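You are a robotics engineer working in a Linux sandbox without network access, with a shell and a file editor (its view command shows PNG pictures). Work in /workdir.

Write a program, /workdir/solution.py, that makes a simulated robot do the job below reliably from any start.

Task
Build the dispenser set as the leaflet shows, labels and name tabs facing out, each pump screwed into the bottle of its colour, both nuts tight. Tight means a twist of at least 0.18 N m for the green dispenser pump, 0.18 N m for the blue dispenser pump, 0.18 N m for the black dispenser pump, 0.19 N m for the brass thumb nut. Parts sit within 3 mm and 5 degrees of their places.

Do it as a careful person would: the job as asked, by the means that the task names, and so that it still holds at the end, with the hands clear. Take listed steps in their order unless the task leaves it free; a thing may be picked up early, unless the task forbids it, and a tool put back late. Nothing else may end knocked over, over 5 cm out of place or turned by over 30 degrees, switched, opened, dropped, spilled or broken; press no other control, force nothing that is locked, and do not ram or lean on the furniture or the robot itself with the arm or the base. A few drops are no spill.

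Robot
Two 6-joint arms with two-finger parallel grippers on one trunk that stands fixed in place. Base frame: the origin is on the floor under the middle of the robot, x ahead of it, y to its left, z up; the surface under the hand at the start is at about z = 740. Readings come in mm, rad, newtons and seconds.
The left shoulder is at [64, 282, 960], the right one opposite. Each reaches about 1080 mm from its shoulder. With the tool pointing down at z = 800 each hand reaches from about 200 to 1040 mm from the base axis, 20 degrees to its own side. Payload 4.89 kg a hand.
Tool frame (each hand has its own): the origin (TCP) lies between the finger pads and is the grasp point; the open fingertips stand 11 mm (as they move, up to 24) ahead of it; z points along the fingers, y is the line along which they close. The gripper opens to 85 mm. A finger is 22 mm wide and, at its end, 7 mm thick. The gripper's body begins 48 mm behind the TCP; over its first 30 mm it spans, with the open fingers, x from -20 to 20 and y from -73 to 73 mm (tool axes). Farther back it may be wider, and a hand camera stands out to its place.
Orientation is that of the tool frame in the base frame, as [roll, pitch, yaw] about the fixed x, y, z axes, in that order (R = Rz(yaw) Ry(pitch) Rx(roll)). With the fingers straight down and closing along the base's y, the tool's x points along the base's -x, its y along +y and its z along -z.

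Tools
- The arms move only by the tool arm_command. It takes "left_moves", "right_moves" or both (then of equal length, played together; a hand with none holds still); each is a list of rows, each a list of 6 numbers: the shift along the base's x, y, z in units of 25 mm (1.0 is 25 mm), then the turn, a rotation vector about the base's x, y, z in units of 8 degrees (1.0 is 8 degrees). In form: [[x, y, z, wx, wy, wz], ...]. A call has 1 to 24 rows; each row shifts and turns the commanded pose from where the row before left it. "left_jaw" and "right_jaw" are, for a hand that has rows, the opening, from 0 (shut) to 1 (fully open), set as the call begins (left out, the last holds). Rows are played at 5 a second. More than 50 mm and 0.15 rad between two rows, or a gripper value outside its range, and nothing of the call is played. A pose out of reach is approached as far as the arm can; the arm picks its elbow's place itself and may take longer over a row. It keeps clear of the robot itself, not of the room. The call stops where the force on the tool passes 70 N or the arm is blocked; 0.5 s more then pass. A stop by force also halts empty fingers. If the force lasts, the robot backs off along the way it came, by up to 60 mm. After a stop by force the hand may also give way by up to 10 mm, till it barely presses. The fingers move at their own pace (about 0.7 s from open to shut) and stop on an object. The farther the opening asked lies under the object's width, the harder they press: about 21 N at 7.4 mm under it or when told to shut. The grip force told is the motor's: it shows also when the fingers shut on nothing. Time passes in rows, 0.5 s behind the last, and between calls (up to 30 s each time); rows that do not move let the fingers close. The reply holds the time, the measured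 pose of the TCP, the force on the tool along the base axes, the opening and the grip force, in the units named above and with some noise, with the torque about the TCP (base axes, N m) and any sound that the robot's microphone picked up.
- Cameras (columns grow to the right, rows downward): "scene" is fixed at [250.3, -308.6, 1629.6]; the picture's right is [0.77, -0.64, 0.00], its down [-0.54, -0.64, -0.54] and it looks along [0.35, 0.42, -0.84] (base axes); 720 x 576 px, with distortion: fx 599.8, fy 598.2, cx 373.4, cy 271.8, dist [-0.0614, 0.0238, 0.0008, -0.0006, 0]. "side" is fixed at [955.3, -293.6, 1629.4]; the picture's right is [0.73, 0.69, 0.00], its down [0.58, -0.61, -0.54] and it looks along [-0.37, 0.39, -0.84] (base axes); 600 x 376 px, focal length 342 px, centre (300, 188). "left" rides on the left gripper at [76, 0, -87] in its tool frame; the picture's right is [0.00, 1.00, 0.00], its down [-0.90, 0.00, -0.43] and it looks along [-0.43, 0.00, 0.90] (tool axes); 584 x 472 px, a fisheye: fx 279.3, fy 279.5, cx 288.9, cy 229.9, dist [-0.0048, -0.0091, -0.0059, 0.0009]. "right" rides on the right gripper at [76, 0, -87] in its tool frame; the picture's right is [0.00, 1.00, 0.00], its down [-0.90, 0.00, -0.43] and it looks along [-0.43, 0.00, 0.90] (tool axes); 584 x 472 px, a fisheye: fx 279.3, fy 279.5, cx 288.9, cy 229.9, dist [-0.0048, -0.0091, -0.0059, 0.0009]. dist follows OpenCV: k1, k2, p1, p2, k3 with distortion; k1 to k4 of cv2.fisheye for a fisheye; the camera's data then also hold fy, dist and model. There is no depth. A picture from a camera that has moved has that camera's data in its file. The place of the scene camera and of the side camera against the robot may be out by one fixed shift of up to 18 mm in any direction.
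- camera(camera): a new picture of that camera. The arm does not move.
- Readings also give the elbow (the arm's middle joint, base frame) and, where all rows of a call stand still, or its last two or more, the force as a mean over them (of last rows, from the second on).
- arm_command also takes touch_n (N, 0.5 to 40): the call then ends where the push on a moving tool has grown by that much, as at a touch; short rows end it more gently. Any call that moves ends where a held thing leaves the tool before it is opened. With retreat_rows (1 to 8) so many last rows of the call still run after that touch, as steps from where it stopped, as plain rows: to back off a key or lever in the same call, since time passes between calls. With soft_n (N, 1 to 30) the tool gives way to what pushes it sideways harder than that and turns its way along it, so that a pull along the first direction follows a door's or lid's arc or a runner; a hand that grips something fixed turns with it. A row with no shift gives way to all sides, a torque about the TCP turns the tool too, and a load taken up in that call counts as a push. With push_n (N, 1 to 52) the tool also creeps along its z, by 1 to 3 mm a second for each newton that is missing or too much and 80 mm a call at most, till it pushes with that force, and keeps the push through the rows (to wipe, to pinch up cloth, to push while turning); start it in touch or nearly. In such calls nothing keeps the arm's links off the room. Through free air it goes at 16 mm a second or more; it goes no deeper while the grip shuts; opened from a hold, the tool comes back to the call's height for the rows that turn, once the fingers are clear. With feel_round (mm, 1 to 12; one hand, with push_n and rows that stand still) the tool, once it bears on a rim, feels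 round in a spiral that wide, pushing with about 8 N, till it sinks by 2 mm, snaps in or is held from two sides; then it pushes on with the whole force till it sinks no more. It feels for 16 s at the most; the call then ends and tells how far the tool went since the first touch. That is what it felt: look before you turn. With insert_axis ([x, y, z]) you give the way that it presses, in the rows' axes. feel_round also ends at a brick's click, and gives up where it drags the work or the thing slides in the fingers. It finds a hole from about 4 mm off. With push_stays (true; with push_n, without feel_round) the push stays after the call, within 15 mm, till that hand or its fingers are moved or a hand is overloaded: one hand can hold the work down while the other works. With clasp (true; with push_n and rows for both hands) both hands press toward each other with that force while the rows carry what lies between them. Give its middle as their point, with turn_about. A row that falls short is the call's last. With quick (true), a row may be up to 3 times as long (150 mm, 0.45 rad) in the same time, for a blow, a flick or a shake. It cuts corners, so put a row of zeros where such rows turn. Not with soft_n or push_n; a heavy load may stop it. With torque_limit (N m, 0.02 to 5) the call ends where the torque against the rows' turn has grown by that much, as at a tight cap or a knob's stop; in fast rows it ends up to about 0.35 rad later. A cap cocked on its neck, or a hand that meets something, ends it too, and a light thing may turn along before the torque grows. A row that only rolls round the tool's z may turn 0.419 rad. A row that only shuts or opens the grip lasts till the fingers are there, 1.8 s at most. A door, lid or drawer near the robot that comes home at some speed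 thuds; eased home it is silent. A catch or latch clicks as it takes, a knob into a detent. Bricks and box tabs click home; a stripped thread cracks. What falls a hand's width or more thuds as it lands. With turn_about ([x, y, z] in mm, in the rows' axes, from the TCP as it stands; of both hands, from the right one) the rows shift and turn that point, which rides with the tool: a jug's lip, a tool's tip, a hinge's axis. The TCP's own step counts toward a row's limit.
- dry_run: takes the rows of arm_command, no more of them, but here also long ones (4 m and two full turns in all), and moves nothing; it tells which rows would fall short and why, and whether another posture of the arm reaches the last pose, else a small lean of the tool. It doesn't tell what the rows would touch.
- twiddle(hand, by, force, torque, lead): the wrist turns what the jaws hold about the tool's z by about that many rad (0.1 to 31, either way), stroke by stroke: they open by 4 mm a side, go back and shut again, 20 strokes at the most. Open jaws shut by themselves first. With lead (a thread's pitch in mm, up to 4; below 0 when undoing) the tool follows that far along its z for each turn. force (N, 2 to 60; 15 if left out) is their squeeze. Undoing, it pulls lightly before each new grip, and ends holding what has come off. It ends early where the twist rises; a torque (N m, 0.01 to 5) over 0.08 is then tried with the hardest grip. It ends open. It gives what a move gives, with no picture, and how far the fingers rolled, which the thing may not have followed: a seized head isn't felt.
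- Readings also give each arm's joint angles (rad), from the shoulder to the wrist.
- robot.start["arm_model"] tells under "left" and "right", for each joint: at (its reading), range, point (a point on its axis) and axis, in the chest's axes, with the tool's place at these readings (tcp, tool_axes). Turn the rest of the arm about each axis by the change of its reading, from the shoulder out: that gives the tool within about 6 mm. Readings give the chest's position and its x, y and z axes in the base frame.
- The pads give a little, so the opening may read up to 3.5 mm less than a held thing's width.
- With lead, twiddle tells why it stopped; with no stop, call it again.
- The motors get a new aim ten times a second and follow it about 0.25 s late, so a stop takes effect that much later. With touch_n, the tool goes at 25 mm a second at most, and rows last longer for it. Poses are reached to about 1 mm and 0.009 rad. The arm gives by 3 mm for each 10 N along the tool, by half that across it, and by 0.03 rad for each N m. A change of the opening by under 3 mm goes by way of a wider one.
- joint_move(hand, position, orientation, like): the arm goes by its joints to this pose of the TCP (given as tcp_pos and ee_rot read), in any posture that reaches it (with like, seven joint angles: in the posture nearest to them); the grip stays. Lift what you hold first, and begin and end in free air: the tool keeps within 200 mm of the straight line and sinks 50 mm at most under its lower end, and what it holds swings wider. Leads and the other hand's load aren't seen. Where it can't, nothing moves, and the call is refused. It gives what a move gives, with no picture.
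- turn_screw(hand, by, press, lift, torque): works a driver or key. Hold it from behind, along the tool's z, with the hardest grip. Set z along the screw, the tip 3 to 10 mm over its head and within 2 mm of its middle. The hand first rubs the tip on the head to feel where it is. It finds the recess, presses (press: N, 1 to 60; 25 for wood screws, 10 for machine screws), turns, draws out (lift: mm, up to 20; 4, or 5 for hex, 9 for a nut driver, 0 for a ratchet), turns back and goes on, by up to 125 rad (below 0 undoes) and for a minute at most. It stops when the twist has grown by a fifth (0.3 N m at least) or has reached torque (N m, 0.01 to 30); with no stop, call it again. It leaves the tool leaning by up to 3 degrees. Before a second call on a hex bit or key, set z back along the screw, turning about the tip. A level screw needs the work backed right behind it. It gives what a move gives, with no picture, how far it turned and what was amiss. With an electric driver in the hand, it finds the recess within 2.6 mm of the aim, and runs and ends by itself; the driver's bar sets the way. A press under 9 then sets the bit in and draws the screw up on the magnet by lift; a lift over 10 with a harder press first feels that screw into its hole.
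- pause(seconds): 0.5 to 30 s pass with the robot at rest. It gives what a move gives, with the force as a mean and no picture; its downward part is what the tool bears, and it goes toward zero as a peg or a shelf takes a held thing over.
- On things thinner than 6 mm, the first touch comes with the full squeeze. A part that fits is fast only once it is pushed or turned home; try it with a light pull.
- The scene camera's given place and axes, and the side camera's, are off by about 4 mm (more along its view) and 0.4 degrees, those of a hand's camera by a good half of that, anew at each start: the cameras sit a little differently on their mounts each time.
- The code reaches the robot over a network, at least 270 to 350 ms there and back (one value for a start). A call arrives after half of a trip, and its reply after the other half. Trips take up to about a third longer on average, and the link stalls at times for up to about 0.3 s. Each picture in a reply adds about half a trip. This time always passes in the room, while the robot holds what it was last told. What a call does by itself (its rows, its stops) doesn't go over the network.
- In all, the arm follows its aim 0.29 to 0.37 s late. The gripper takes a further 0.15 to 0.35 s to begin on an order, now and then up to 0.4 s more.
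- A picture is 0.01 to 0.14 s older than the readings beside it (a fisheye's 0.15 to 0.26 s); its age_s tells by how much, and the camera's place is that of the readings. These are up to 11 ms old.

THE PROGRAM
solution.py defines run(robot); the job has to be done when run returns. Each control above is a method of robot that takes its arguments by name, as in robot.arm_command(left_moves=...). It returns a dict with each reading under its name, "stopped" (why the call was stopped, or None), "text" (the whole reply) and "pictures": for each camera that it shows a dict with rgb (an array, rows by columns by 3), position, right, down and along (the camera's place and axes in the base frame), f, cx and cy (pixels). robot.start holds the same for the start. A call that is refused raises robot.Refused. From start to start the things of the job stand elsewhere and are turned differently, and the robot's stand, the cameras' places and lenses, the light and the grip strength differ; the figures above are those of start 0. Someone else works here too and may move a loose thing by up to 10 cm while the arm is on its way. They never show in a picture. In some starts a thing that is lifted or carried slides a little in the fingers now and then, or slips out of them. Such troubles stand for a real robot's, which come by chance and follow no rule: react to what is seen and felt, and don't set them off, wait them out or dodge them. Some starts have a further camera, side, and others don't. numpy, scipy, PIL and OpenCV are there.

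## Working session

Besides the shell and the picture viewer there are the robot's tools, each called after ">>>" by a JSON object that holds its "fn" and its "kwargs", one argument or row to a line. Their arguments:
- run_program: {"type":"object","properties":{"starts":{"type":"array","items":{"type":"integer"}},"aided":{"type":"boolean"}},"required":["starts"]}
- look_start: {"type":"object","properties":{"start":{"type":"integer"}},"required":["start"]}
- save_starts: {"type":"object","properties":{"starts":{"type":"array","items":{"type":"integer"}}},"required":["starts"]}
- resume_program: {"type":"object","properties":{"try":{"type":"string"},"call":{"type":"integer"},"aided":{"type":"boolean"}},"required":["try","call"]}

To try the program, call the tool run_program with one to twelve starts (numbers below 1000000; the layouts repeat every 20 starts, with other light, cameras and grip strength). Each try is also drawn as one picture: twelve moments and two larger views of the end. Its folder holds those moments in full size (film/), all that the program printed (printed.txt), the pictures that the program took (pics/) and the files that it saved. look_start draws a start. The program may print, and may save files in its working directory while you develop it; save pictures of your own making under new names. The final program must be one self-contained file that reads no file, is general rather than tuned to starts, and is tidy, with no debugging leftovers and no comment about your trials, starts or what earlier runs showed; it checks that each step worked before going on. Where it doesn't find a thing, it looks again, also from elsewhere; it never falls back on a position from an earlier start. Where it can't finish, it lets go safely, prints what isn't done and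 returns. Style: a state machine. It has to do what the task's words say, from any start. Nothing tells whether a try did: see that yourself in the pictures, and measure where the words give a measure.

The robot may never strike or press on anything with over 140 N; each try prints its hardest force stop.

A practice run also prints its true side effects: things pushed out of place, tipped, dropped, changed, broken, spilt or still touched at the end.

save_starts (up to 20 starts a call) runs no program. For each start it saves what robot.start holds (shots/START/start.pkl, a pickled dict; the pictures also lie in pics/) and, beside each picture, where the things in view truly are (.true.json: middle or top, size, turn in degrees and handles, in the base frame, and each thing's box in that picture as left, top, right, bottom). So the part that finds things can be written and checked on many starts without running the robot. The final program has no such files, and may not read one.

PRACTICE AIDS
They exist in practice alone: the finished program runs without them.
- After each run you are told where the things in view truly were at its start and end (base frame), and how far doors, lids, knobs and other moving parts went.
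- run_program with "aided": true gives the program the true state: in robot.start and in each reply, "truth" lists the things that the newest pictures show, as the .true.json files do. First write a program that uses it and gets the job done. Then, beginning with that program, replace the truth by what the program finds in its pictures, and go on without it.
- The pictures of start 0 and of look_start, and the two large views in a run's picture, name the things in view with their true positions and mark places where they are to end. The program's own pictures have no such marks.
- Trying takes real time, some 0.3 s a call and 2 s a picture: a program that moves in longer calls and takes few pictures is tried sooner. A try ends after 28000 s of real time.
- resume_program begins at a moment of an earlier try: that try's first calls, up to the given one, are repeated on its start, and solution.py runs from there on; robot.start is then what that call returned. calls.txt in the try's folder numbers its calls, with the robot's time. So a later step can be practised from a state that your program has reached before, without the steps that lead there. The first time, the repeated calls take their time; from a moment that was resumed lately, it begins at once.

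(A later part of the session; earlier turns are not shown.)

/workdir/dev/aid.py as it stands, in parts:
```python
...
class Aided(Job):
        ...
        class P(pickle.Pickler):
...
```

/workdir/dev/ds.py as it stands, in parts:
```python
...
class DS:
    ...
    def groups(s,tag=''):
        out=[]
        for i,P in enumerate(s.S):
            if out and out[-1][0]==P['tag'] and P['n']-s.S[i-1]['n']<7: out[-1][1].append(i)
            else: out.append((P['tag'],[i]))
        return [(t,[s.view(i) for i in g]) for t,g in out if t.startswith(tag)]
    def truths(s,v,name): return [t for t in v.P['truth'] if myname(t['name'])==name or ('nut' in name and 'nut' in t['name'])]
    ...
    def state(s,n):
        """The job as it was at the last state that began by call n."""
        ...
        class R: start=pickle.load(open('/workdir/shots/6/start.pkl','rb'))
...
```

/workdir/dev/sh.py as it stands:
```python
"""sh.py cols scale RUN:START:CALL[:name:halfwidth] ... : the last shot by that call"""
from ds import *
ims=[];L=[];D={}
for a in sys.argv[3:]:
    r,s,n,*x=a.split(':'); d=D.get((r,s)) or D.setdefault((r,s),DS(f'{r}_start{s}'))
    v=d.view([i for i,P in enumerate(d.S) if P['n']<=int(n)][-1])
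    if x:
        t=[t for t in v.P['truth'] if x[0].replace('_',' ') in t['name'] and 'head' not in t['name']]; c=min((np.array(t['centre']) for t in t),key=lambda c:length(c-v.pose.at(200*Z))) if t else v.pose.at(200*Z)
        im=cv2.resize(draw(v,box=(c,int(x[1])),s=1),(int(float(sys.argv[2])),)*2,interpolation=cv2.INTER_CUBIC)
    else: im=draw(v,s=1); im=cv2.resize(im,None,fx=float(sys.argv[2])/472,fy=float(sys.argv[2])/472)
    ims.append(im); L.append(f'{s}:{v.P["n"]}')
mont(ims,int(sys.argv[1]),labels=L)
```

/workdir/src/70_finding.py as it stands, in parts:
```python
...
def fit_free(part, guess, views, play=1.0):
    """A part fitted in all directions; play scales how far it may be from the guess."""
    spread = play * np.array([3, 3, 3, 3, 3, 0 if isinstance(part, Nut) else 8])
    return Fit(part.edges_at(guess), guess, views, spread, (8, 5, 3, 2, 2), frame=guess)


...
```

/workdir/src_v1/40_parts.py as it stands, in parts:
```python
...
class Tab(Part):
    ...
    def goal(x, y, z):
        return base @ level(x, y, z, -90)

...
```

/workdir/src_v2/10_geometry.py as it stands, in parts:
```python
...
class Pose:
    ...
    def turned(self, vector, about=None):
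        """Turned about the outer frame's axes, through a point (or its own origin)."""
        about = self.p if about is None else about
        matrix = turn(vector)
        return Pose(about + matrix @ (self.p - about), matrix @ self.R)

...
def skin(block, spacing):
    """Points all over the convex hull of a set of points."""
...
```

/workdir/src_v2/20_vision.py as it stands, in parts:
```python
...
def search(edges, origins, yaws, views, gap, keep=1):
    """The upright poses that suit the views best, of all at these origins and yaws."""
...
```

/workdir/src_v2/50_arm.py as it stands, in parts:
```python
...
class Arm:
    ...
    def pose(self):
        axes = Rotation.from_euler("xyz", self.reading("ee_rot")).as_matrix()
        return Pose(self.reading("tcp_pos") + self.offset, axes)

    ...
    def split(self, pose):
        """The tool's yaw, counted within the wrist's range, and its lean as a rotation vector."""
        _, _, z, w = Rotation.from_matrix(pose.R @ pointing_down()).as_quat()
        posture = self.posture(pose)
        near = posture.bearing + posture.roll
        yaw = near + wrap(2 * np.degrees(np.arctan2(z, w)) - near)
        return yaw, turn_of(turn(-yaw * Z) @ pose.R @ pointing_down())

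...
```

View /workdir/v/a.png

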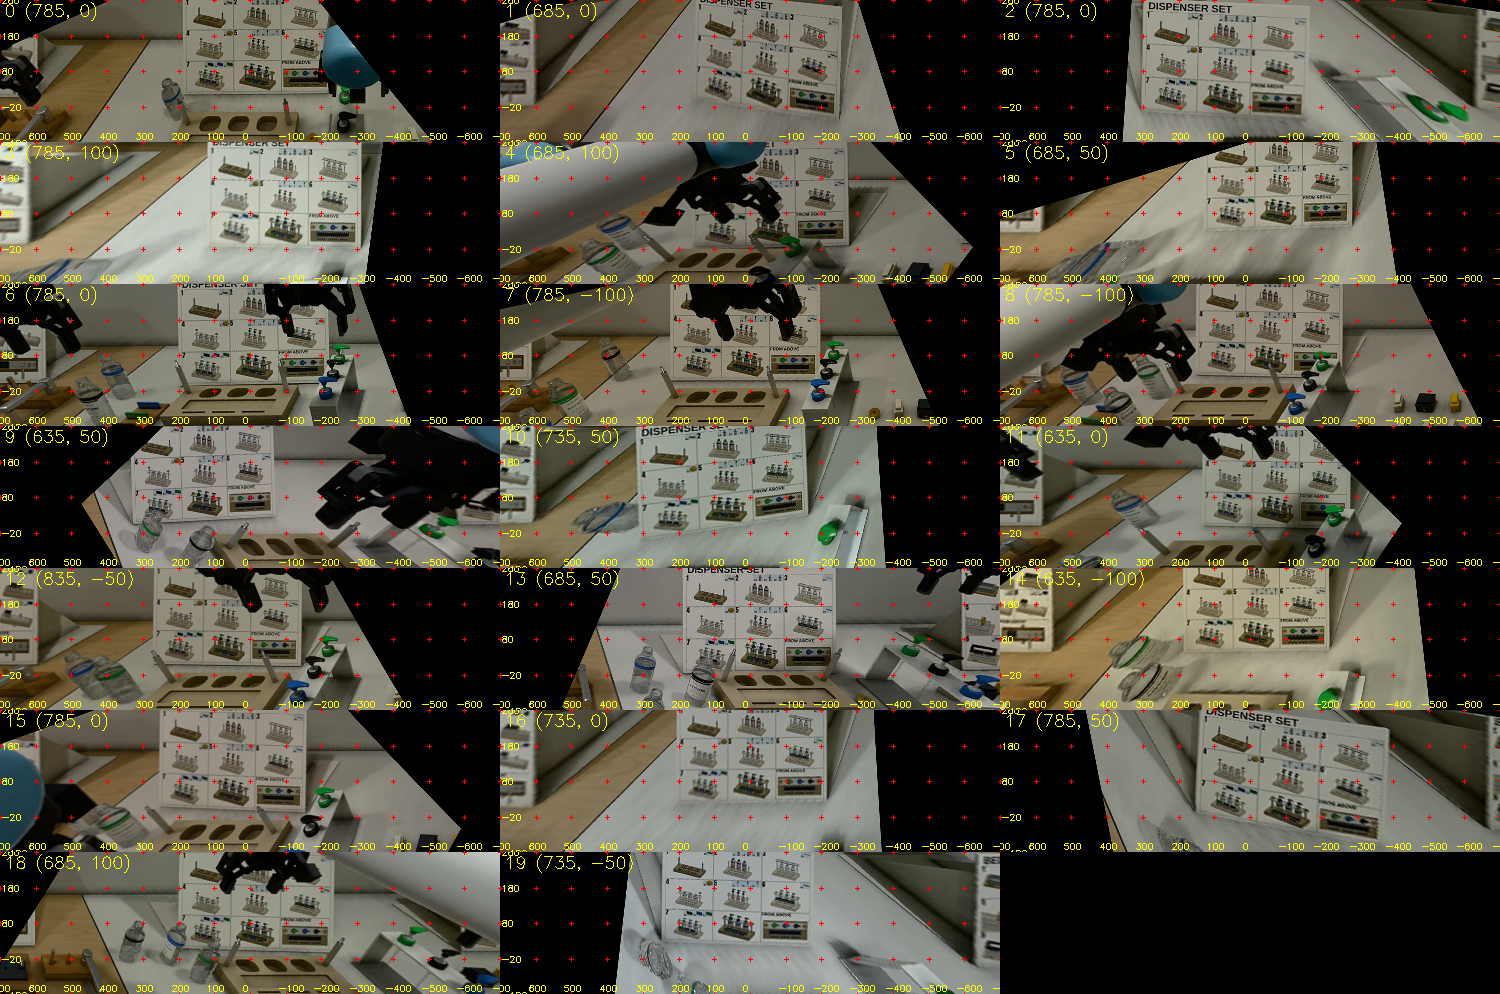

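```bash
cd /workdir; export OMP_NUM_THREADS=1; dev/bl 019 603 500 660 170; echo; dev/bl 019 616 685 800 170; echo; dev/bl 019 605 878 1161 170 | grep -E "black tab|SETBACK|TR "
```

```text
#500 TR right w 28 tool [722,-160,883] 90 t168 to [784,28,864] 85 t0.0 tool [784,23,892] -94 t168.0
#503 DROP black pump [737,-125,987] -52 t0.0
#505 SETBACK DROP black pump
#519 set q 0.88 0.90 black bottle [785,28,746] -88 t0.2 | T ([786,28,746] -91 t0,0)
#519 set q 0.79 0.87 green bottle [786,173,746] -91 t0.5 | T ([785,172,746] -90 t0,0)
#529 guess q 0.51 0.59 black pump [769,-67,772] 16 t75 | T ([781,-108,839] 18 t0,77)
#539 measure q 0.05 0.06 black pump [769,-67,772] 17 t76 | T ([781,-108,839] 18 t0,77)
#544 over q 0.72 0.72 black pump [769,-67,772] 17 t76 | T ([781,-108,839] 18 t0,77)
#548 TR left w 4.5 tool [770,-102,781] 90 t149 to [573,-91,753] -44 t90 tool [543,-105,768] 21 t130.2
#554 held q 0.00 0.00 black pump [573,-90,887] -44 t89 | T ([544,-123,956] 15 t0,73)
#556 l 5 [542,-105,776] [0.379] w 4.1 g24 F [-0.2,0,-0.1] STOP4 
#558 guess q 0.00 0.00 black pump [573,-90,761] -44 t89 | T ([548,-124,842] 148 t0,90)
#568 measure q 0.10 0.07 black pump [571,-87,753] 147 t90 | T ([548,-124,842] 148 t0,90)
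#574 over q 0.79 0.79 black pump [569,-88,753] 147 t90 | T ([548,-124,842] 148 t0,90)
#577 TR right w 28 tool [584,-67,768] 57 t135 to [722,-165,854] -29 t0.0 tool [727,-150,878] -107 t135.0
#584 held q 0.31 0.21 black pump [723,-164,988] -29 t0.0 | T ([724,-165,990] -68 t0,0)
#586 r 24 [727,-150,918] [-1.873] w 28 g27 F [-0.2,0.2,0.1] STOP18 
#588 r 24 [723,-152,985] [-1.873] w 28 g27 F [-0.3,0.5,0.2] STOP4 
#590 r 24 [726,-157,985] [-1.864] w 28 g27 F [0.2,-0.4,0.9] STOP4 
#592 r 24 [727,-150,904] [-1.872] w 28 g28 F [-1.1,0,0.1] STOP21 
#594 guess q 0.31 0.21 black pump [722,-163,881] -29 t0.1 | T ([727,-179,908] -77 t0,56)
#605 measure q 0.16 0.19 black pump [724,-143,874] -27 t56 | T ([727,-179,908] -77 t0,56)
#610 over q 0.76 0.76 black pump [725,-141,874] -26 t56 | T ([727,-179,908] -77 t0,56)
#613 TR left w 28 tool [726,-121,892] 142 t131 to [722,-165,854] -169 t0.0 tool [718,-165,883] 10 t168.0
#618 held SLID q 0.84 0.84 black pump [728,-164,987] -170 t31 | T ([752,-164,994] 145 t0,34)
#618 SETBACK the black pump has swung in the fingers
#623 held q 0.40 0.40 black pump [723,-165,987] -89 t0.1 | T ([725,-164,987] -128 t0,2)
#625 l 24 [723,-159,994] [1.611] w 28 g27 F [-0.6,0.7,1.5] STOP4 
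#627 l 24 [717,-158,994] [1.609] w 28 g27 F [0.1,0,0.7] STOP4 
#629 l 24 [723,-163,994] [1.62] w 28 g28 F [-0.1,0.8,1.4] STOP4 
#631 l 24 [724,-155,912] [1.611] w 28 g27 F [1.1,-0.3,1.1] STOP21 
#633 guess q 0.40 0.40 black pump [723,-162,882] -89 t0.1 | T ([736,-308,843] -2.0 t0,90)
#643 measure q 0.02 0.03 black pump None | T ([736,-308,843] -2.0 t0,90)

#685 over q 1.00 1.00 drip trough [494,26,739] 91 t0.0 | T ([494,26,740] -88 t0,0)
#688 TR left w 3 tool [483,134,770] -178 t162 to [687,0.5,765] 89 t0.0 tool [681,109,796] 179 t162.0
#693 held SLID q 0.85 0.85 drip trough [676,1.4,817] 88 t38 | T ([689,1,797] -89 t0,4)
#693 SETBACK the drip trough has swung in the fingers
#698 held q 0.24 0.24 drip trough [487,0.9,803] 88 t38 | T ([501,1,782] -89 t0,4)
#699 l 13 [494,109,776] [-3.141] w 3.1 g27 F [-0.6,0.6,0.5] STOP13 
#711 set q 0.91 0.91 blue bottle [735,0.2,745] -91 t0.2 | T ([735,0,746] -91 t0,0)
#711 set q 0.94 0.95 green bottle [735,72,745] -91 t0.2 | T ([735,72,746] -90 t0,0)
#711 guess q 0.94 0.95 drip trough [488,1.1,748] 88 t38 | T ([500,0,740] -90 t0,0)
#721 measure q 0.22 0.22 drip trough [499,0.3,739] 90 t0.0 | T ([500,0,740] -90 t0,0)
#725 over q 1.00 1.00 drip trough [500,-0,739] 89 t0.0 | T ([500,0,740] -90 t0,0)
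#727 TR left w 3 tool [493,108,770] 180 t162 to [687,0.5,765] 89 t0.0 tool [681,109,796] 179 t162.0
#732 held q 0.74 0.71 drip trough [686,0.5,815] 90 t0.0 | T ([687,1,812] -90 t0,1)
#739 l 8 [681,107,798] [-3.14] w 2.9 g28 F [0.4,-0.1,1] STOP7 
#752 set q 1.00 1.00 drip trough [686,1,765] 89 t1.9 | T ([688,1,766] -90 t0,0)
#756 over q 0.96 0.96 black tab [507,244,744] -96 t0.0 | T ([508,244,745] -96 t0,0)
#759 TR left w 54 tool [507,244,776] 173 t180 to [656,-71,761] -90 t0.0 tool [656,-71,793] 179 t180.0
#762 l 24 [515,0.2,807] [3.119] w 0.2 g26 F [0.4,-0.8,-0.1] STOP13 the held thing left the tool
#762 SETBACK the left was STOP13 the held thing left the tool
#775 set q 0.89 0.90 blue bottle [735,0,744] -90 t0.2 | T ([735,0,746] -91 t0,0)
#775 set q 0.93 0.94 green bottle [735,73,745] -91 t0.1 | T ([735,72,746] -90 t0,0)
#785 guess q 0.94 0.99 black tab [512,126,739] -94 t0.0 | T ([512,126,740] -94 t0,0)
#795 measure q 0.16 0.18 black tab [512,126,739] -93 t0.0 | T ([512,126,740] -94 t0,0)
#798 over q 1.00 1.00 black tab [512,126,739] -93 t0.0 | T ([512,126,740] -94 t0,0)
#800 TR left w 54 tool [512,126,771] 176 t180 to [656,-71,761] -90 t0.0 tool [656,-71,793] 179 t180.0

#879 DROP black tab [446,255,775] -90 t0.0
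#881 SETBACK DROP black tab
#905 guess q 0.80 0.80 black tab [444,265,744] -89 t0.0 | T ([445,265,745] -89 t0,10)
#915 measure q 0.10 0.12 black tab [445,265,744] -88 t0.0 | T ([445,265,745] -89 t0,10)
#918 over q 0.62 0.62 black tab [445,265,744] -88 t0.0 | T ([445,265,745] -89 t0,10)
#921 TR left w 54 tool [445,265,776] -178 t180 to [606,-22,761] -90 t0.0 tool [606,-22,793] 179 t180.0
#926 held q 0.68 0.66 black tab [604,-22,809] -90 t0.2 | T ([605,-23,810] -91 t0,6)
#945 set q 0.69 0.72 black tab [606,-22,761] -90 t0.5 | T ([606,-23,762] -90 t0,11)
#952 TR left w 54 tool [525,264,776] 180 t180 to [606,49,761] -90 t0.0 tool [606,49,793] 179 t180.0
#957 SETBACK DROP blue tab
#1000 TR left w 28 tool [497,102,763] -134 t179 to [498,50,741] -90 t90 tool [484,50,763] 89 t180.0
#1024 TR left w 54 tool [472,52,761] 180 t135 to [484,50,739] -135 t0.0 tool [499,35,765] 134 t135.0
#1051 TR right w 54 tool [469,61,765] 134 t135 to [430,59,741] -135 t90 tool [431,58,761] -45 t135.0
#1080 TR left w 54 tool [450,40,762] 134 t135 to [484,50,739] -90 t0.0 tool [464,50,765] 179 t135.0
#1105 TR left w 54 tool [482,51,771] -179 t180 to [606,49,761] -90 t0.0 tool [606,49,793] 179 t180.0
#1138 TR left w 54 tool [485,264,776] 179 t180 to [606,121,761] -90 t0.0 tool [606,121,793] 179 t180.0
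```

```bash
cd /workdir; export OMP_NUM_THREADS=1; python3 dev/sh.py 3 400 019:603:536 019:603:565:black_dispenser:130 019:603:584 019:603:599:black_dispenser:130 019:603:602:black_dispenser:130 019:603:623; dev/rng 019 603 584 594 200
```

```text
#584 shot 131 right SET_DOWN black pump
#584 held q 0.31 0.21 n 37 black pump [723.3,-164.6,988] -29.5 t0.0 | TRUE ([724,-165,990] -68.0 t0,0)
#584 HOLDFIT [ 1.36 -5.08 4.24 -31.85 -6.63 -0.03] EXP [723.3,-164.6,988] -29.5 t0.0
#585 r 3 [728,-151.4,995.6] [-1.876] w 28.7 g27 F [0.2,0.1,-0.5] 
#586 r 24 {touch_n: 3} [727.1,-150.5,918.7] [-1.873] w 28.7 g27 F [-0.2,0.2,0.1] STOP18 
#587 r 10 [722.2,-151.8,994.9] [-1.873] w 28.7 g27 F [-0.5,0,-0.4] 
#588 r 24 {touch_n: 3} [723.3,-152.4,985] [-1.873] w 28.7 g27 F [-0.3,0.5,0.2] STOP4 
#589 r 2 [726.8,-157.7,994.7] [-1.864] w 28.7 g27 F [-0.5,0.1,0.4] 
#590 r 24 {touch_n: 3} [726.6,-157,985.2] [-1.864] w 28.7 g27 F [0.2,-0.4,0.9] STOP4 
#591 r 2 [728,-145,994.9] [-1.873] w 28.7 g27 F [0.2,-0.6,-0.4] 
#592 r 24 {touch_n: 3} [727.5,-150.1,904.5] [-1.872] w 28.7 g28 F [-1.1,0,0.1] STOP21 
#593 r 3 {jaw: 0.41} [728.4,-149.2,904.7] [-1.873] w 34.7 g0 F [0.01,-0.29,-0.17] 
#594 r 6 [727.7,-149.9,968.6] [-1.873] w 34.7 g0 F [0.4,-0.1,-0.2] 
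#594 STATE FIND black pump 1435.9 1606 180
#594 guess q 0.31 0.21 n 37 black pump [722.4,-163.6,881] -29.3 t0.1 | TRUE ([727,-179,908] -77.0 t0,56)
```

View /workdir/v/a.png

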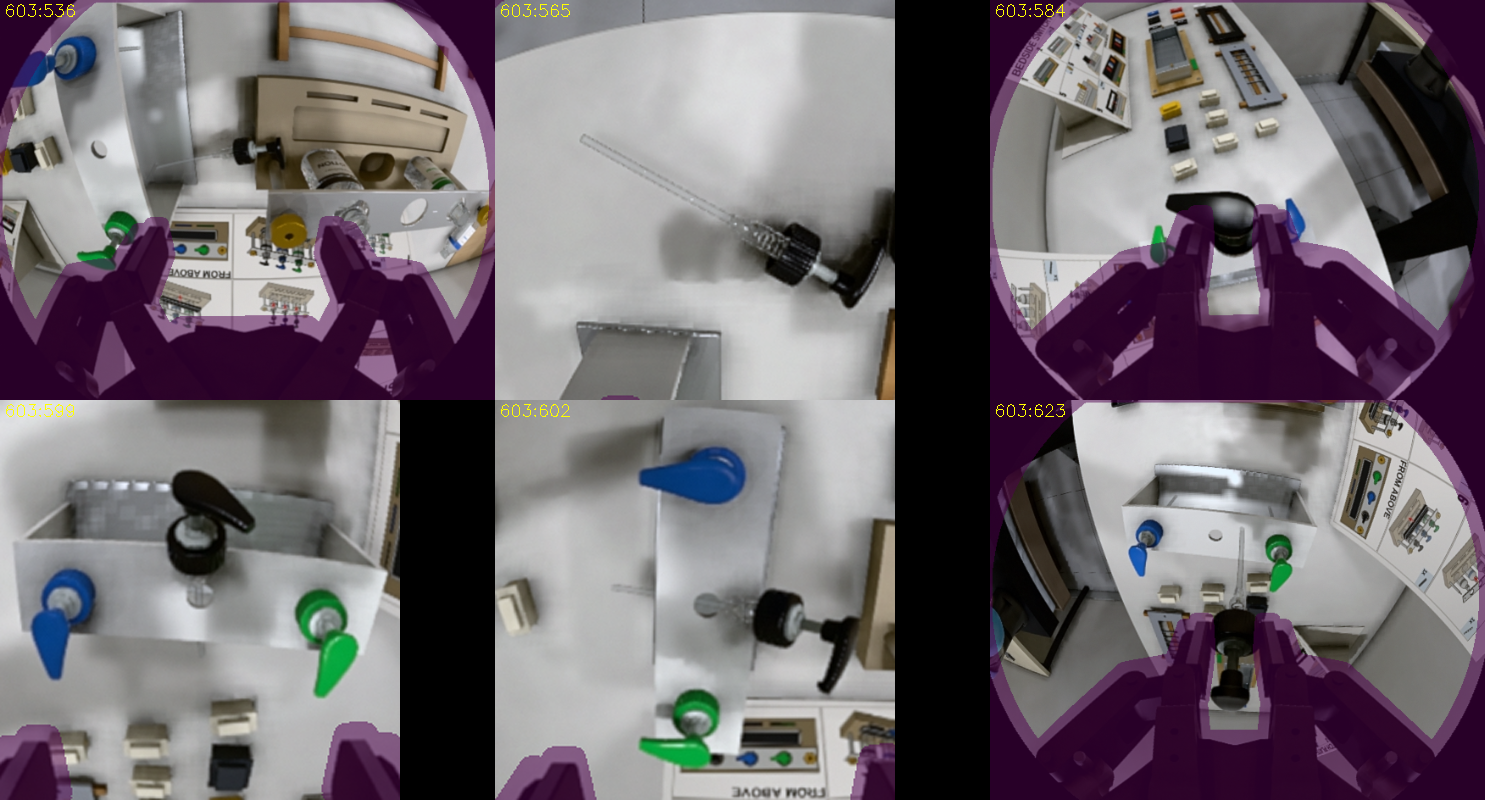

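```bash
cd /workdir; cat > dev/rk.py <<'EOF'
import glob,re,subprocess
for d in sorted(glob.glob('/workdir/runs/01[5679]*')):
    try: L=open(d+'/log.txt').read().split('\n')
    except: continue
    seat=None
    for i,l in enumerate(L):
        if 'TRANSFER' in l: tr=l
        if re.search(r'STATE SET_DOWN \w+ pump',l):
            m=re.findall(r'\[([-\d., ]+)\] yaw ([-\d.]+) tilt ([-\d.]+)',tr)
            if float(m[1][2])>3: continue
            seat=eval(m[2][0]); out=[]
            for k in L[i+1:]:
                if 'STATE' in k and 'FIND' not in k: break
                if 'held' in k and 'TRUE' in k: out.append('held'+re.sub(r' yaw \S+ tilt','',k.split('pump')[1]).replace('.0','').replace(' ',''))
                if 'touch_n' in k: p=eval(re.search(r'\} \[([^]]*)\]',k)[1]); out.append('%.0f'%(p[2]-seat[2]))
                if 'guess' in k: out.append('T'+k.split('TRUE')[1].replace('.0','').replace(' ','')); break
            print(d[-12:],l.split()[0],'lean',round(180-float(m[2][2])),m[1][0].replace(' ',''),*out)
EOF
python3 dev/rk.py | cut -c1-200
```

```text
017_start400 #624 lean 45 654.0,-269.5,854.6 held[654.8,-268.4,985.6]0.2|TRUE([653,-269,986]0,1) 2 T([652,-271,855]yaw-102tilt0,0)
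017_start400 #724 lean 45 794.4,-271.1,854.6 held[794.2,-270.4,985.3]0.2|TRUE([795,-271,984]0,1) 2 T([791,-271,855]yaw-141tilt0,0)
017_start403 #682 lean 45 793.1,-165.0,854.4 held[793.2,-164.4,987]0.1|TRUE([791,-164,985]0,2) 3 T([794,-163,855]yaw-81tilt0,0)
017_start409 #764 lean 12 479.1,-235.4,854.7 held[479.6,-236.9,986.3]0.2|TRUE([482,-255,988]0,20) 116 116 116 117 101 118 112 97 97 115 97 97 97
017_start409 #795 lean 12 479.1,-235.4,854.7 held[479.2,-235.7,986.7]0.2|TRUE([482,-258,992]0,26) 97 111 97 97 97 106 113 97 97 116 96 96 96
017_start409 #826 lean 12 479.1,-235.4,854.7 held[479,-236.2,986.5]0.1|TRUE([482,-259,992]0,26) 96 111 96 96 96 102 112 96 96 114 96 96 96
017_start409 #857 lean 12 479.1,-235.4,854.7 held[480.7,-235.8,986.6]0.4|TRUE([483,-259,992]0,27) 96 111 96 96 96 98 113 96 96 112 96 96 95
017_start409 #888 lean 12 479.1,-235.4,854.7 held[478.6,-234.6,985.5]0.2|TRUE([482,-258,991]0,27) 95 111 95 96 96 97 110 96 95 112 96 95 95
017_start409 #919 lean 12 479.1,-235.4,854.7 held[478.2,-238,987]0.2|TRUE([481,-262,993]0,27) 95 110 95 95 95 100 111 94 95 110 94 95 95
017_start409 #950 lean 12 479.1,-235.4,854.7 held[479.3,-236.7,986.3]0.3|TRUE([482,-262,993]0,28) 94 105 94 94 94 96 109 94 94 110 94 94 94
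017_start409 #981 lean 12 479.1,-235.4,854.7 held[479.8,-236.3,985.9]0.3|TRUE([483,-262,993]0,29) 93 104 94 93 93 94 108 93 92 110 93 92 93
017_start409 #1012 lean 12 479.1,-235.4,854.7 held[479,-235.8,987]0.1|TRUE([481,-262,995]0,30) 92 102 93 92 92 96 107 91 92 107 91 91 92
017_start409 #1043 lean 12 479.1,-235.4,854.7 held[478.3,-234.4,985.7]0.1|TRUE([481,-261,995]0,31) 92 97 91 92 91 91 106 90 91 104 90 90 89 held[478.3,-235.9,987.6]0.1|TRUE([481,-264,998]0,33) 89 93 8
017_start414 #658 lean 45 520.5,-379.7,854.5 held[520.3,-379.7,986.7]0.2|TRUE([521,-379,987]0,0) 2 T([523,-380,855]yaw-74tilt0,0)
017_start414 #751 lean 45 660.6,-380.0,854.5 held[660.7,-380.3,985.6]0.2|TRUE([667,-358,988]0,24) 59 53 56 35 T([652,-518,846]yaw0tilt0,90)
017_start414 #871 lean 45 660.6,-380.0,854.5 held[660.5,-381,987]0.1|TRUE([661,-381,987]0,1) 28 T([665,-384,855]yaw-54tilt0,0)
019_start600 #398 lean 32 723.2,-271.7,854.4 held[724.1,-271.4,987.5]0.1|TRUE([724,-271,987]0,0) 1 T([725,-272,855]yaw-91tilt0,0)
019_start603 #579 lean 45 722.6,-165.0,854.6 held[723.3,-164.6,988]0|TRUE([724,-165,990]0,0) 40 106 107 26 T([727,-179,908]yaw-77tilt0,56)
019_start603 #615 lean 12 722.6,-165.0,854.6 held[728,-164.4,987]31.6|TRUE([752,-164,994]0,34)
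019_start603 #620 lean 12 722.6,-165.0,854.6 held[723.6,-165.5,987.2]0.1|TRUE([725,-164,987]0,2) 111 111 111 29 T([736,-308,843]yaw-2tilt0,90)
019_start603 #849 lean 0 765.4,-189.4,854.6 held[765.4,-188.1,985.3]0.2|TRUE([766,-189,983]0,0) 4 T([766,-190,855]yaw176tilt0,0)
019_start605 #722 lean 45 465.2,-287.7,854.0 held[464.7,-287.7,986.5]0|TRUE([466,-286,988]0,0) 3 T([464,-287,855]yaw-108tilt0,0)
019_start608 #623 lean 45 712.3,-358.2,854.7 held[714,-360.1,986.7]0.2|TRUE([715,-360,986]0,1) 2 T([713,-361,855]yaw-58tilt0,0)
019_start608 #746 lean 45 642.5,-356.9,854.7 held[641.4,-357.1,985.9]0.1|TRUE([641,-358,986]0,0) 2 T([644,-357,855]yaw-72tilt0,0)
019_start611 #411 lean 45 521.1,-288.8,854.8 held[521.8,-289.9,986.3]0.3|TRUE([515,-290,985]0,6) 108 108 108 108 107 108 108 108 2 T([519,-289,855]yaw-111tilt0,0)
019_start611 #595 lean 45 661.2,-294.9,854.8 held[663.1,-291.6,986.3]0|TRUE([661,-292,986]0,1) 2 T([661,-297,855]yaw-85tilt0,0)
019_start616 #642 lean 45 749.1,-267.4,854.4 held[748.8,-267.4,985.6]0.2|TRUE([750,-269,984]0,0) 2 T([750,-270,855]yaw-132tilt0,0)
```

```bash
cd /workdir; export OMP_NUM_THREADS=1; cat dev/ds.py; cat src/20_vision.py | sed -n 95,260p; dev/rng 019 605 926 946 200; python3 dev/sh.py 4 330 019:605:939:black_name:60 019:605:942:black_name:60 019:605:945:black_name:60 019:605:926:black_name:120 019:605:1155:black_name:60 019:605:1158:black_name:60 019:605:1161:black_name:60 019:605:915:black_name:60
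```

```text
from core import *
from aid import myname,tpose
RUNS=['011_start%d'%s for s in (104,105,109,110,114,117,118)]
class DS:
    def __init__(s,run):
        s.run=run; s.S=load(run); c=pickle.load(open(f'/workdir/runs/{run}/cal.pkl','rb')); s.base=Pose(*c['base']); s.M={h:Mount() for h in('left','right')}
        for h in s.M: s.M[h].error=c[h]
        s.V={}; s.off=dict(zip(('left','right'),c.get('offset',(0,0))))
    def view(s,i):
        if i not in s.V: v=s.V[i]=mkview(s.S[i],s.M); v.i=i; v.tool=v.tool.shifted(s.off[v.P['cam']])
        return s.V[i]
    def tagged(s,tag): return [s.view(i) for i,P in enumerate(s.S) if P['tag'].startswith(tag)]
    def groups(s,tag=''):
        out=[]
        for i,P in enumerate(s.S):
            if out and out[-1][0]==P['tag'] and P['n']-s.S[i-1]['n']<7: out[-1][1].append(i)
            else: out.append((P['tag'],[i]))
        return [(t,[s.view(i) for i in g]) for t,g in out if t.startswith(tag)]
    def truths(s,v,name): return [t for t in v.P['truth'] if myname(t['name'])==name or ('nut' in name and 'nut' in t['name'])]
    def true(s,v,name):
        tool=toolof(v.P['read'],v.P['cam']); ts=s.truths(v,name)
        return tpose(min(ts,key=lambda t:length(np.array(t['centre'])-tool.p))) if ts else None
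    def state(s,n):
        """The job as it was at the last state that began by call n."""
        import logged
        ks=[]
        with open(f'/workdir/runs/{s.run}/states.pkl','rb') as f:
            while f.peek(1): ks.append(pickle.load(f)[0])
        class R: start=pickle.load(open('/workdir/shots/6/start.pkl','rb'))
        st,v=logged.restore(s.run,max(k for k in ks if k<=n),R); j=Job.__new__(Job); vars(j).update(v); return j
        local = (points - pose.p) @ pose.R
        radius = np.hypot(local[..., 0], local[..., 1]) + 1e-9
        angle = np.minimum(np.arctan2(radius, local[..., 2]), 1.5)
        bent = angle * np.polyval([*self.dist[::-1], 1], angle * angle)
        return local[..., :2] * (bent / radius)[..., None] * self.focal + self.centre

    def sees(self, points, pixels):
        return sample(self.sight, pixels, cv2.INTER_NEAREST) > length(points - self.pose.p)

    def shows(self, points, detail):
        """Which points are in sight, and near enough to make out a detail of that size."""
        return self.sees(points, self.project(points)) & (1.4 * length(points - self.pose.p) < detail * self.focal[0])

    def gaps(self, points, colour):
        """How far each point lies, across the line of sight, from the nearest patch of that colour."""
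        pixels = cv2.distanceTransform((~is_coloured(self.smooth, colour)).astype(np.uint8), cv2.DIST_L2, 3)
        return sample(pixels, self.project(points), cv2.INTER_NEAREST) * length(points - self.pose.p) / self.focal[0]


def sample(image, pixels, how=cv2.INTER_LINEAR):
    """The image's values at an array of (column, row) places; zero outside of it."""
    flat = pixels.reshape(-1, 2)
    padded = np.zeros(((len(flat) // 512 + 1) * 512, 2), np.float32)
    padded[:len(flat)] = flat
    values = cv2.remap(image, padded.reshape(-1, 512, 2), None, how)
    return values.reshape(len(padded), -1)[:len(flat)].reshape(pixels.shape[:-1] + image.shape[2:])


class Edges:
    """Points along a part's edges, in its own frame.

    Each has the edge's direction (along), the way off the part (out), the normals of the faces beside
    it and the part's colour there. It shows where just one of those faces is seen; a print has only one.
    """

    FIELDS = ("point", "along", "out", "face", "other_face", "colour")

    def __init__(self, point, along, out, face, other_face, colour):
        self.point, self.along, self.out, self.face, self.other_face = (
            np.array(np.broadcast_to(value, np.shape(point)), float) for value in (point, along, out, face, other_face))
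        self.colour = np.array(np.broadcast_to(colour, len(point)))
        self.tint = np.array([TINTS[name] for name in self.colour]).reshape(-1, 3)
        self.signed = ~np.isin(self.colour, ("steel", "glass"))

    def __add__(self, other):
        return Edges(*(np.concatenate([getattr(self, name), getattr(other, name)]) for name in self.FIELDS))

    def __getitem__(self, which):
        return Edges(*(getattr(self, name)[which] for name in self.FIELDS))

    def moved(self, pose):
        return Edges(pose.at(self.point), *(getattr(self, name) @ pose.R.T for name in self.FIELDS[1:-1]), self.colour)

    def showing(self, eye):
        """Which points show from the eye (or from each of several eyes), given in the part's frame."""
        first, second = (eye @ face.T - (self.point * face).sum(1) for face in (self.face, self.other_face))
        steep = first > 0.22 * length(eye - self.point.mean(0))[..., None]
        return np.where(self.other_face.any(1), (first > 0) != (second > 0), steep)

    def painted(self, rgb, which=slice(None)):
        """Which of these pixels, taken at some of the points, have the part's colour."""
        result = np.zeros(rgb.shape[:-1], bool)
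        for name in set(self.colour):
            rows = (self.colour == name)[which]
            result[rows] = is_coloured(rgb[rows], name)
        return result


class Match:
    """The edge in one view that lies nearest to each showing point of a part."""

    STEP = 0.5

    def __init__(self, edges, pose, view, reach):
        edges = edges[edges.showing(pose.inv().at(view.pose.p))]
        pixel = view.project(pose.at(edges.point))
        along = unit(view.project(pose.at(edges.point + 0.2 * edges.along)) - pixel)
        normal = along[:, ::-1] * [1, -1]
        outward = view.project(pose.at(edges.point + 0.2 * edges.out)) - pixel
        normal *= np.where((normal * outward).sum(1) < 0, -1, 1)[:, None]
        offset, strength = self._strongest(edges, view, pixel, along, normal, reach)
        target = pixel + offset[:, None] * normal
        seen = view.sees(pose.at(edges.point), np.stack([pixel, target])).all(0)
        found = seen & (strength > 0.035)
        self.view, self.showing, self.expected = view, len(pixel), int(seen.sum())
        self.point, self.target, self.normal = edges.point[found], target[found], normal[found]
        self.weight = np.minimum(strength[found] / 0.12, 1)

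    def _strongest(self, edges, view, pixel, along, normal, reach):
        offsets = np.arange(-reach - 3, reach + 1.6, self.STEP)
        line = pixel[:, None] + offsets[:, None] * normal[:, None]
        colour = sum(sample(view.rgb, line + side * along[:, None], cv2.INTER_CUBIC)
                     for side in (-1.5, -0.5, 0.5, 1.5)) / 4
        painted = edges.painted(colour)
        value, grey = (colour[:, 3:] * edges.tint[:, None]).sum(2), colour[:, 6:-3].mean(2)
        slope = value[:, 4:] + value[:, 3:-1] - value[:, 1:-3] - value[:, :-4]
        slope = np.where(edges.signed[:, None], slope, abs(slope)) / 1.5
        before, here, after = slope[:, :-2], slope[:, 1:-1], slope[:, 2:]
        peak = (here >= before) & (here > after) & (painted[:, :-9] | painted[:, 3:-6])
        strength, offsets = np.where(peak, here, 0) / (grey + 0.15), offsets[6:-3]
        merit = np.sqrt(np.clip(strength, 1e-9, 0.5)) * np.exp(-0.7 * (offsets / reach) ** 2)
        best = np.arange(len(pixel)), merit.argmax(1)
        fine = (after - before)[best] / (2 * np.maximum((2 * here - before - after)[best], 1e-6))
        return offsets[best[1]] + self.STEP * np.clip(fine, -0.5, 0.5), strength[best]

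    def misses(self, pose):
        return ((self.view.project(pose.at(self.point)) - self.target) * self.normal).sum(1)

    def hits(self, pose, within=1.2):
        return self.weight[abs(self.misses(pose)) < within].sum()


class Fit:
    """A part's pose as fitted to its edges in some views, beginning at a guess.

    spread says how far the guess may be off (0 holds it fixed), as a step in the given frame or else
    in level axes at the part's origin. The mounts that are named are fitted along with it.
    quality is the share of the expected edge points that were found in their place, best_quality is
    that share in the two best views alone, and doubt is what is left of the spread.
    """

    def __init__(self, edges, guess, views, spread, reaches=(6, 4, 2.5, 2, 2), frame=None, mounts=()):
        self.frame, self.mounts = frame or Pose(guess.p), mounts
        self.guess = self.frame.inv() @ guess
        spread = np.concatenate([spread] + [mount.SPREAD for mount in mounts]).astype(float)
        state = np.concatenate([np.zeros(6)] + [mount.error for mount in mounts])
        free = np.flatnonzero(spread)
        prior = np.diag(spread[free] ** -2)
        for reach in reaches:
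            self.matches = [Match(edges, self._take(state), view, reach) for view in views]
            misses = self._misses(state)
            slopes = np.stack([(self._misses(state + 0.01 * np.eye(len(state))[i]) - misses) / 0.01
                               for i in free], 1)
            trust = np.concatenate([match.weight for match in self.matches])
            step = np.zeros(len(free))
            for width in reach * np.array([0.8, 0.5, 0.3, 0.25, 0.25]):
                weighted = slopes.T * trust / (1 + ((misses + slopes @ step) / width) ** 2)
                certainty = weighted @ slopes + prior
                step = -np.linalg.solve(certainty, weighted @ misses + prior @ state[free])
            state[free] += step
        self.pose = self._take(state)
        hits, expected, showing = np.array([(match.hits(self.pose), match.expected, match.showing)
                                            for match in self.matches]).T
        self.expected = expected.sum()
        self.quality = hits.sum() / max(self.expected, 12)
        self.best_quality = np.sort(hits / np.maximum(np.maximum(expected, 0.7 * showing), 12))[-2:].mean()
        doubt = np.zeros(len(state))
        doubt[free] = np.sqrt(np.diag(np.linalg.inv(certainty)))
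        self.doubt = doubt[:6]

    def _take(self, state):
        for index, mount in enumerate(self.mounts, 1):
            mount.error = state[6 * index:6 * index + 6].copy()
        return self.frame.nudged(state[:6]) @ self.guess

    def _misses(self, state):
        pose = self._take(state)
        return np.concatenate([match.misses(pose) for match in self.matches])


def contrast(edges, origins, axes, views, gap):
    """For the edges put in each of many frames: how well the colour steps across them (-1 to 1)."""
    total, count = np.zeros(len(origins)), np.zeros(len(origins))
    axes = np.broadcast_to(axes, (len(origins), 3, 3))
    for view in views:
        shown = np.flatnonzero(view.shows(origins + axes @ edges.point.mean(0), gap))
#926 shot 183 left PLACE black name tab
#926 held q 0.68 0.66 n 34 black name tab [604.6,-22.6,809.3] -90.1 t0.2 | TRUE ([605,-23,810] -91.0 t0,6)
#926 HOLDFIT [ -0.05 -7.66 2.01 -34.2 0.13 -0.21] EXP [604.6,-22.6,809.3] -90.1 t0.2
#927 l 1 [606.6,-22.1,838.2] [3.14] w 55.8 g24 F [1,-0.3,0.2] 
#928 l 7 {touch_n: 3} [606.4,-21.8,807.2] [3.14] w 55.8 g24 F [-0.4,0.7,0.2] 
#929 l 3 [607.3,-22.3,806.9] [3.14] w 55.8 g25 F [0.1,-0.1,-0.6] 
#930 l 3 [606.3,-21.7,807.4] [3.14] w 55.8 g24 F [0.1,0.2,0.2] 
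#931 l 3 [606.5,-22.9,806.9] [3.14] w 55.8 g24 F [-0.4,-0.5,-0.2] 
#932 l 3 [606.5,-22.9,806.6] [3.14] w 55.8 g24 F [0.1,0.2,0.5] 
#933 l 8 {touch_n: 6} [606.5,-22.7,798] [3.14] w 55.8 g24 F [-0.4,0.6,1.3] STOP6 
#934 l 3 {jaw: 0.73} [606.5,-22.7,798] [3.14] w 62.3 g0 F [0.23,0.25,0.1] 
#935 l 5 [606.6,-24,838.6] [3.14] w 62.3 g0 F [0.8,0.7,-0.9] 
#935 STATE CHECK black name tab 2112.0 2076 232
#936 l 2 [607,-23,887.1] [3.14] w 62.3 g0 F [0.2,-0.2,0.3] 
#937 l 9 {jaw: 1.0} [598.6,-12,888.1] [2.356] w 85.3 g0 F [1.4,0.5,-0.2] 
#939 shot 184 left CHECK black name tab
#940 l 10 {jaw: 1.0} [593.1,-22.2,888.2] [3.14] w 85.3 g0 F [-0.1,-0.1,0.4] 
#942 shot 185 left CHECK black name tab
#943 l 10 {jaw: 1.0} [596.6,-32.4,888.6] [-2.359] w 85.3 g0 F [-0.1,0.4,0.4] 
#945 shot 186 left CHECK black name tab
#945 set q 0.69 0.72 n 150 black name tab [606.3,-22.4,761.7] -90.2 t0.5 | TRUE ([606,-23,762] -90.0 t0,11)
#945 STATE PICK blue name tab 2127.2 2085 233
#946 l 2 [596.5,-33.9,933.1] [-2.36] w 85.3 g0 F [-0.6,1.3,-0.1] 
```

View /workdir/v/a.png

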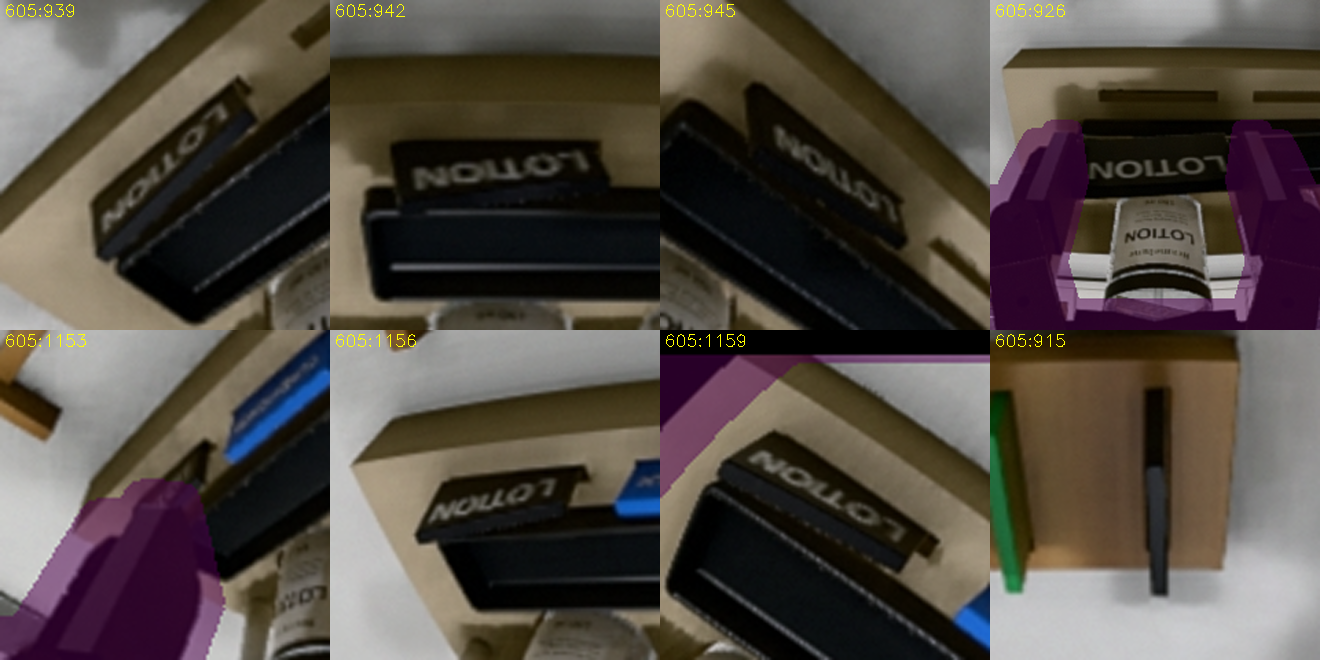

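```bash
cd /workdir; export OMP_NUM_THREADS=1; cat > dev/k1.py <<'EOF'
from ds import *
def alts(part,pose,h):
    L=part.skin[:,0].max()
    return [pose.turned(s*np.degrees(h/(2*L))*pose.R[:,1],pose.at(s*L*X)) for s in(-1,1)]
for run in sys.argv[1:]:
    d=DS(run)
    for tag,V in d.groups('CHECK'):
        if not('tab' in tag or 'trough' in tag or 'bar' in tag): continue
        V=V[:3]; j=d.state(V[0].P['n']); p=j.part; t=d.truths(V[1],p.name)
        f=fit_free(p,p.pose,V,.25); g=fit_free(p,p.pose,V,2)
        A=[fit_free(p,a,V,1) for a in alts(p,p.pose,p.socket or 12)]
        print(run[-3:],p.name[:10].ljust(10),'T',t and t[0]['tilt'],*[f'| {x.quality:.2f} t{x.pose.tilt:.1f} dz{np.round(x.pose.at(np.outer([-1,1],X)*p.skin[:,0].max())[:,2]-p.goal.p[2],1)}' for x in [f,g]+A])
EOF
python3 dev/k1.py 019_start605 019_start600 019_start616 019_start611 019_start608 | cut -c1-190
```

```text
605 locking ba T 0 | 0.75 t0.4 dz[0.  0.1] | 0.76 t0.6 dz[0.  0.1] | 0.76 t0.8 dz[0.1 0.2] | 0.68 t2.4 dz[4.8 0. ]
605 drip troug T 0 | 0.90 t2.5 dz[0.4 0.5] | 0.95 t6.7 dz[0.1 0.4] | 0.95 t6.0 dz[0.2 0.6] | 0.95 t6.1 dz[0.3 0.5]
605 black name T 11 | 0.69 t0.5 dz[0.6 0.8] | 0.71 t3.5 dz[-0.1  2.3] | 0.53 t10.0 dz[2.  9.4] | 0.51 t10.6 dz[8.8 2.8]
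605 blue name  T 0 | 0.99 t0.8 dz[0.9 0.7] | 0.99 t1.5 dz[1.1 0.9] | 0.95 t2.3 dz[0.3 2.1] | 0.97 t2.5 dz[2.1 0.2]
605 green name T 0 | 0.99 t0.7 dz[0.5 0.5] | 1.00 t1.2 dz[0.6 0.6] | 0.95 t2.9 dz[-0.2  2.3] | 0.97 t2.4 dz[ 1.9 -0.2]
600 locking ba T 0 | 0.84 t0.2 dz[0.1 0.2] | 0.84 t0.2 dz[0.  0.2] | 0.71 t2.9 dz[1.4 5.1] | 0.76 t2.7 dz[ 6.3 -1. ]
600 drip troug T 0 | 1.00 t1.9 dz[-0.   1.1] | 0.99 t3.4 dz[-0.   1.2] | 0.99 t3.2 dz[-0.   1.2] | 0.99 t3.2 dz[0.  1.2]
600 black name T 0 | 0.60 t0.1 dz[-0.4 -0.4] | 0.82 t24.6 dz[-0.5 -2.2] | 0.59 t9.3 dz[0.6 4.5] | 0.59 t12.8 dz[ 3.4 -0.2]
600 blue name  T 0 | 0.99 t0.9 dz[0.1 0.1] | 1.00 t1.5 dz[-0.1  0. ] | 0.98 t2.4 dz[-0.8  1. ] | 0.97 t2.3 dz[ 0.9 -0.7]
600 green name T 0 | 1.00 t0.8 dz[ 0. -0.] | 1.00 t1.4 dz[-0.3 -0.1] | 0.99 t2.5 dz[-1.   1.1] | 0.97 t2.1 dz[ 0.7 -0.8]
616 drip troug T 0 | 1.00 t1.9 dz[0.2 0.8] | 0.98 t3.5 dz[0.2 0.8] | 0.98 t3.3 dz[0.2 0.8] | 0.98 t3.3 dz[0.2 0.8]
616 black name T 0 | 0.89 t1.8 dz[-0.1 -0.1] | 0.90 t4.5 dz[-0.4 -0.1] | 0.58 t8.1 dz[1.5 5. ] | 0.66 t9.4 dz[4.8 1.8]
616 blue name  T 0 | 0.99 t0.2 dz[0.5 0.4] | 0.98 t0.2 dz[0.6 0.5] | 0.95 t2.0 dz[0.1 2. ] | 0.99 t1.8 dz[ 1.4 -0.3]
616 green name T 0 | 0.99 t0.5 dz[0.2 0.3] | 0.99 t0.9 dz[0.2 0.3] | 0.98 t2.1 dz[-0.6  1.2] | 0.95 t1.9 dz[ 1.4 -0.3]
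611 locking ba T 0 | 0.80 t0.1 dz[ 0.3 -0.1] | 0.80 t0.1 dz[ 0.2 -0.1] | 0.77 t1.0 dz[0.3 3.2] | 0.80 t0.1 dz[ 0.3 -0.1]
611 drip troug T 0 | 1.00 t0.6 dz[-0.6  0.4] | 0.99 t1.0 dz[-0.6  0.4] | 0.99 t0.9 dz[-0.6  0.4] | 0.99 t0.9 dz[-0.5  0.4]
611 black name T 0 | 0.79 t0.7 dz[-0.  0.] | 0.65 t12.3 dz[3.5 2.8] | 0.62 t9.5 dz[1.3 4.8] | 0.61 t9.6 dz[4.8 0.5]
611 blue name  T 0 | 0.97 t1.2 dz[0.6 0.5] | 0.99 t2.4 dz[1. 1.] | 0.97 t2.8 dz[0.3 1.7] | 0.99 t3.1 dz[2.1 0.3]
611 green name T 0 | 0.97 t0.7 dz[0.5 0.6] | 0.97 t1.8 dz[0.8 1.3] | 0.93 t3.1 dz[0.1 2.6] | 0.93 t3.2 dz[2.7 0.3]
608 locking ba T 0 | 0.81 t0.1 dz[-0.2  0.1] | 0.82 t0.2 dz[-0.2  0.1] | 0.76 t0.6 dz[0.4 0.1] | 0.74 t2.1 dz[ 5.7 -0.9]
608 drip troug T 0 | 1.00 t1.8 dz[-0.   0.8] | 0.99 t3.3 dz[-0.   0.7] | 1.00 t3.2 dz[-0.1  0.8] | 1.00 t3.1 dz[-0.   0.7]
608 black name T 0 | 0.82 t1.5 dz[0.1 0. ] | 0.82 t3.2 dz[0.  0.3] | 0.55 t9.3 dz[2.6 6.5] | 0.56 t9.3 dz[6.3 3. ]
608 blue name  T 0 | 0.99 t0.7 dz[0.3 0.2] | 0.99 t1.1 dz[0.  0.3] | 0.97 t2.6 dz[-0.8  1.5] | 0.97 t2.3 dz[ 1.3 -0.6]
608 green name T 0 | 0.99 t1.4 dz[0.5 0.5] | 0.99 t3.2 dz[1.2 1.4] | 0.97 t3.8 dz[0.5 2.6] | 0.97 t3.8 dz[2.5 0.5]
```

```bash
cd /workdir; cat > dev/st.py <<'EOF'
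import glob,re,collections,numpy as np
D=collections.defaultdict(list); W=collections.defaultdict(list)
for d in sorted(glob.glob('/workdir/runs/01[45679]*')):
    try: L=open(d+'/log.txt').read().split('\n')
    except: continue
    tr=None
    for i,l in enumerate(L):
        if 'TRANSFER' in l: tr=l
        m=re.search(r'STATE PLACE (.*?) \d',l)
        if m and tr:
            g=re.findall(r'\[([-\d., ]+)\] yaw ([-\d.]+) tilt ([-\d.]+)',tr); seat=eval(g[2][0]); z=None
            for k in L[i+1:]:
                if 'STATE' in k: break
                if 'touch_n' in k or 'push_n' in k: z=eval(re.search(r'\} \[([^]]*)\]',k)[1])[2]-seat[2]; w=float(re.search(r' w ([\d.]+)',k)[1])-float(re.search(r' w ([\d.]+)',tr)[1])
            if 'CHECK' in k and z is not None: D[m[1].split()[-1]].append(z); W[m[1].split()[-1]].append(w)
np.set_printoptions(precision=1,suppress=True,linewidth=200)
for k in D: a=np.sort(D[k]); w=np.sort(W[k]); print(k,len(a),'z',a[:3],np.median(a).round(1),a[-7:],'w',w[:3],np.median(w).round(1),w[-4:])
EOF
python3 dev/st.py
```

```text
bottle 35 z [-5.7 -3.2 -2.8] 0.0 [0.6 0.6 0.6 0.6 0.7 1.  1.4] w [-0.7 -0.6 -0.6] -0.4 [-0.1 -0.1  0.   0. ]
bar 13 z [-0.6 -0.5 -0.4] -0.2 [-0.2  0.   0.   0.1  0.4  0.9  1.2] w [-0.3 -0.3 -0.3] -0.2 [0.1 0.1 0.1 0.2]
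nut 25 z [-1.9 -1.4 -1.4] 0.2 [0.4 0.5 0.5 0.8 0.8 2.1 3.1] w [-2.4 -2.4 -2.4] -1.9 [-0.6 -0.6 -0.3  0.1]
pump 30 z [-2.3 -1.9 -0.6] 1.3 [1.5 1.5 1.5 1.6 1.6 2.1 3.5] w [-0.3 -0.3 -0.3] 0.0 [0.2 0.2 0.3 0.6]
trough 13 z [1.  1.1 1.2] 1.5 [1.5 1.6 1.6 1.6 1.6 1.6 1.9] w [-0.3 -0.3 -0.2] 0.1 [0.2 0.3 0.3 0.5]
tab 34 z [-0.6 -0.5 -0.4] 0.2 [0.7 0.8 0.9 1.  1.  2.2 4.9] w [-0.3 -0.2 -0.2] 0.0 [0.1 0.2 0.2 1.8]
```

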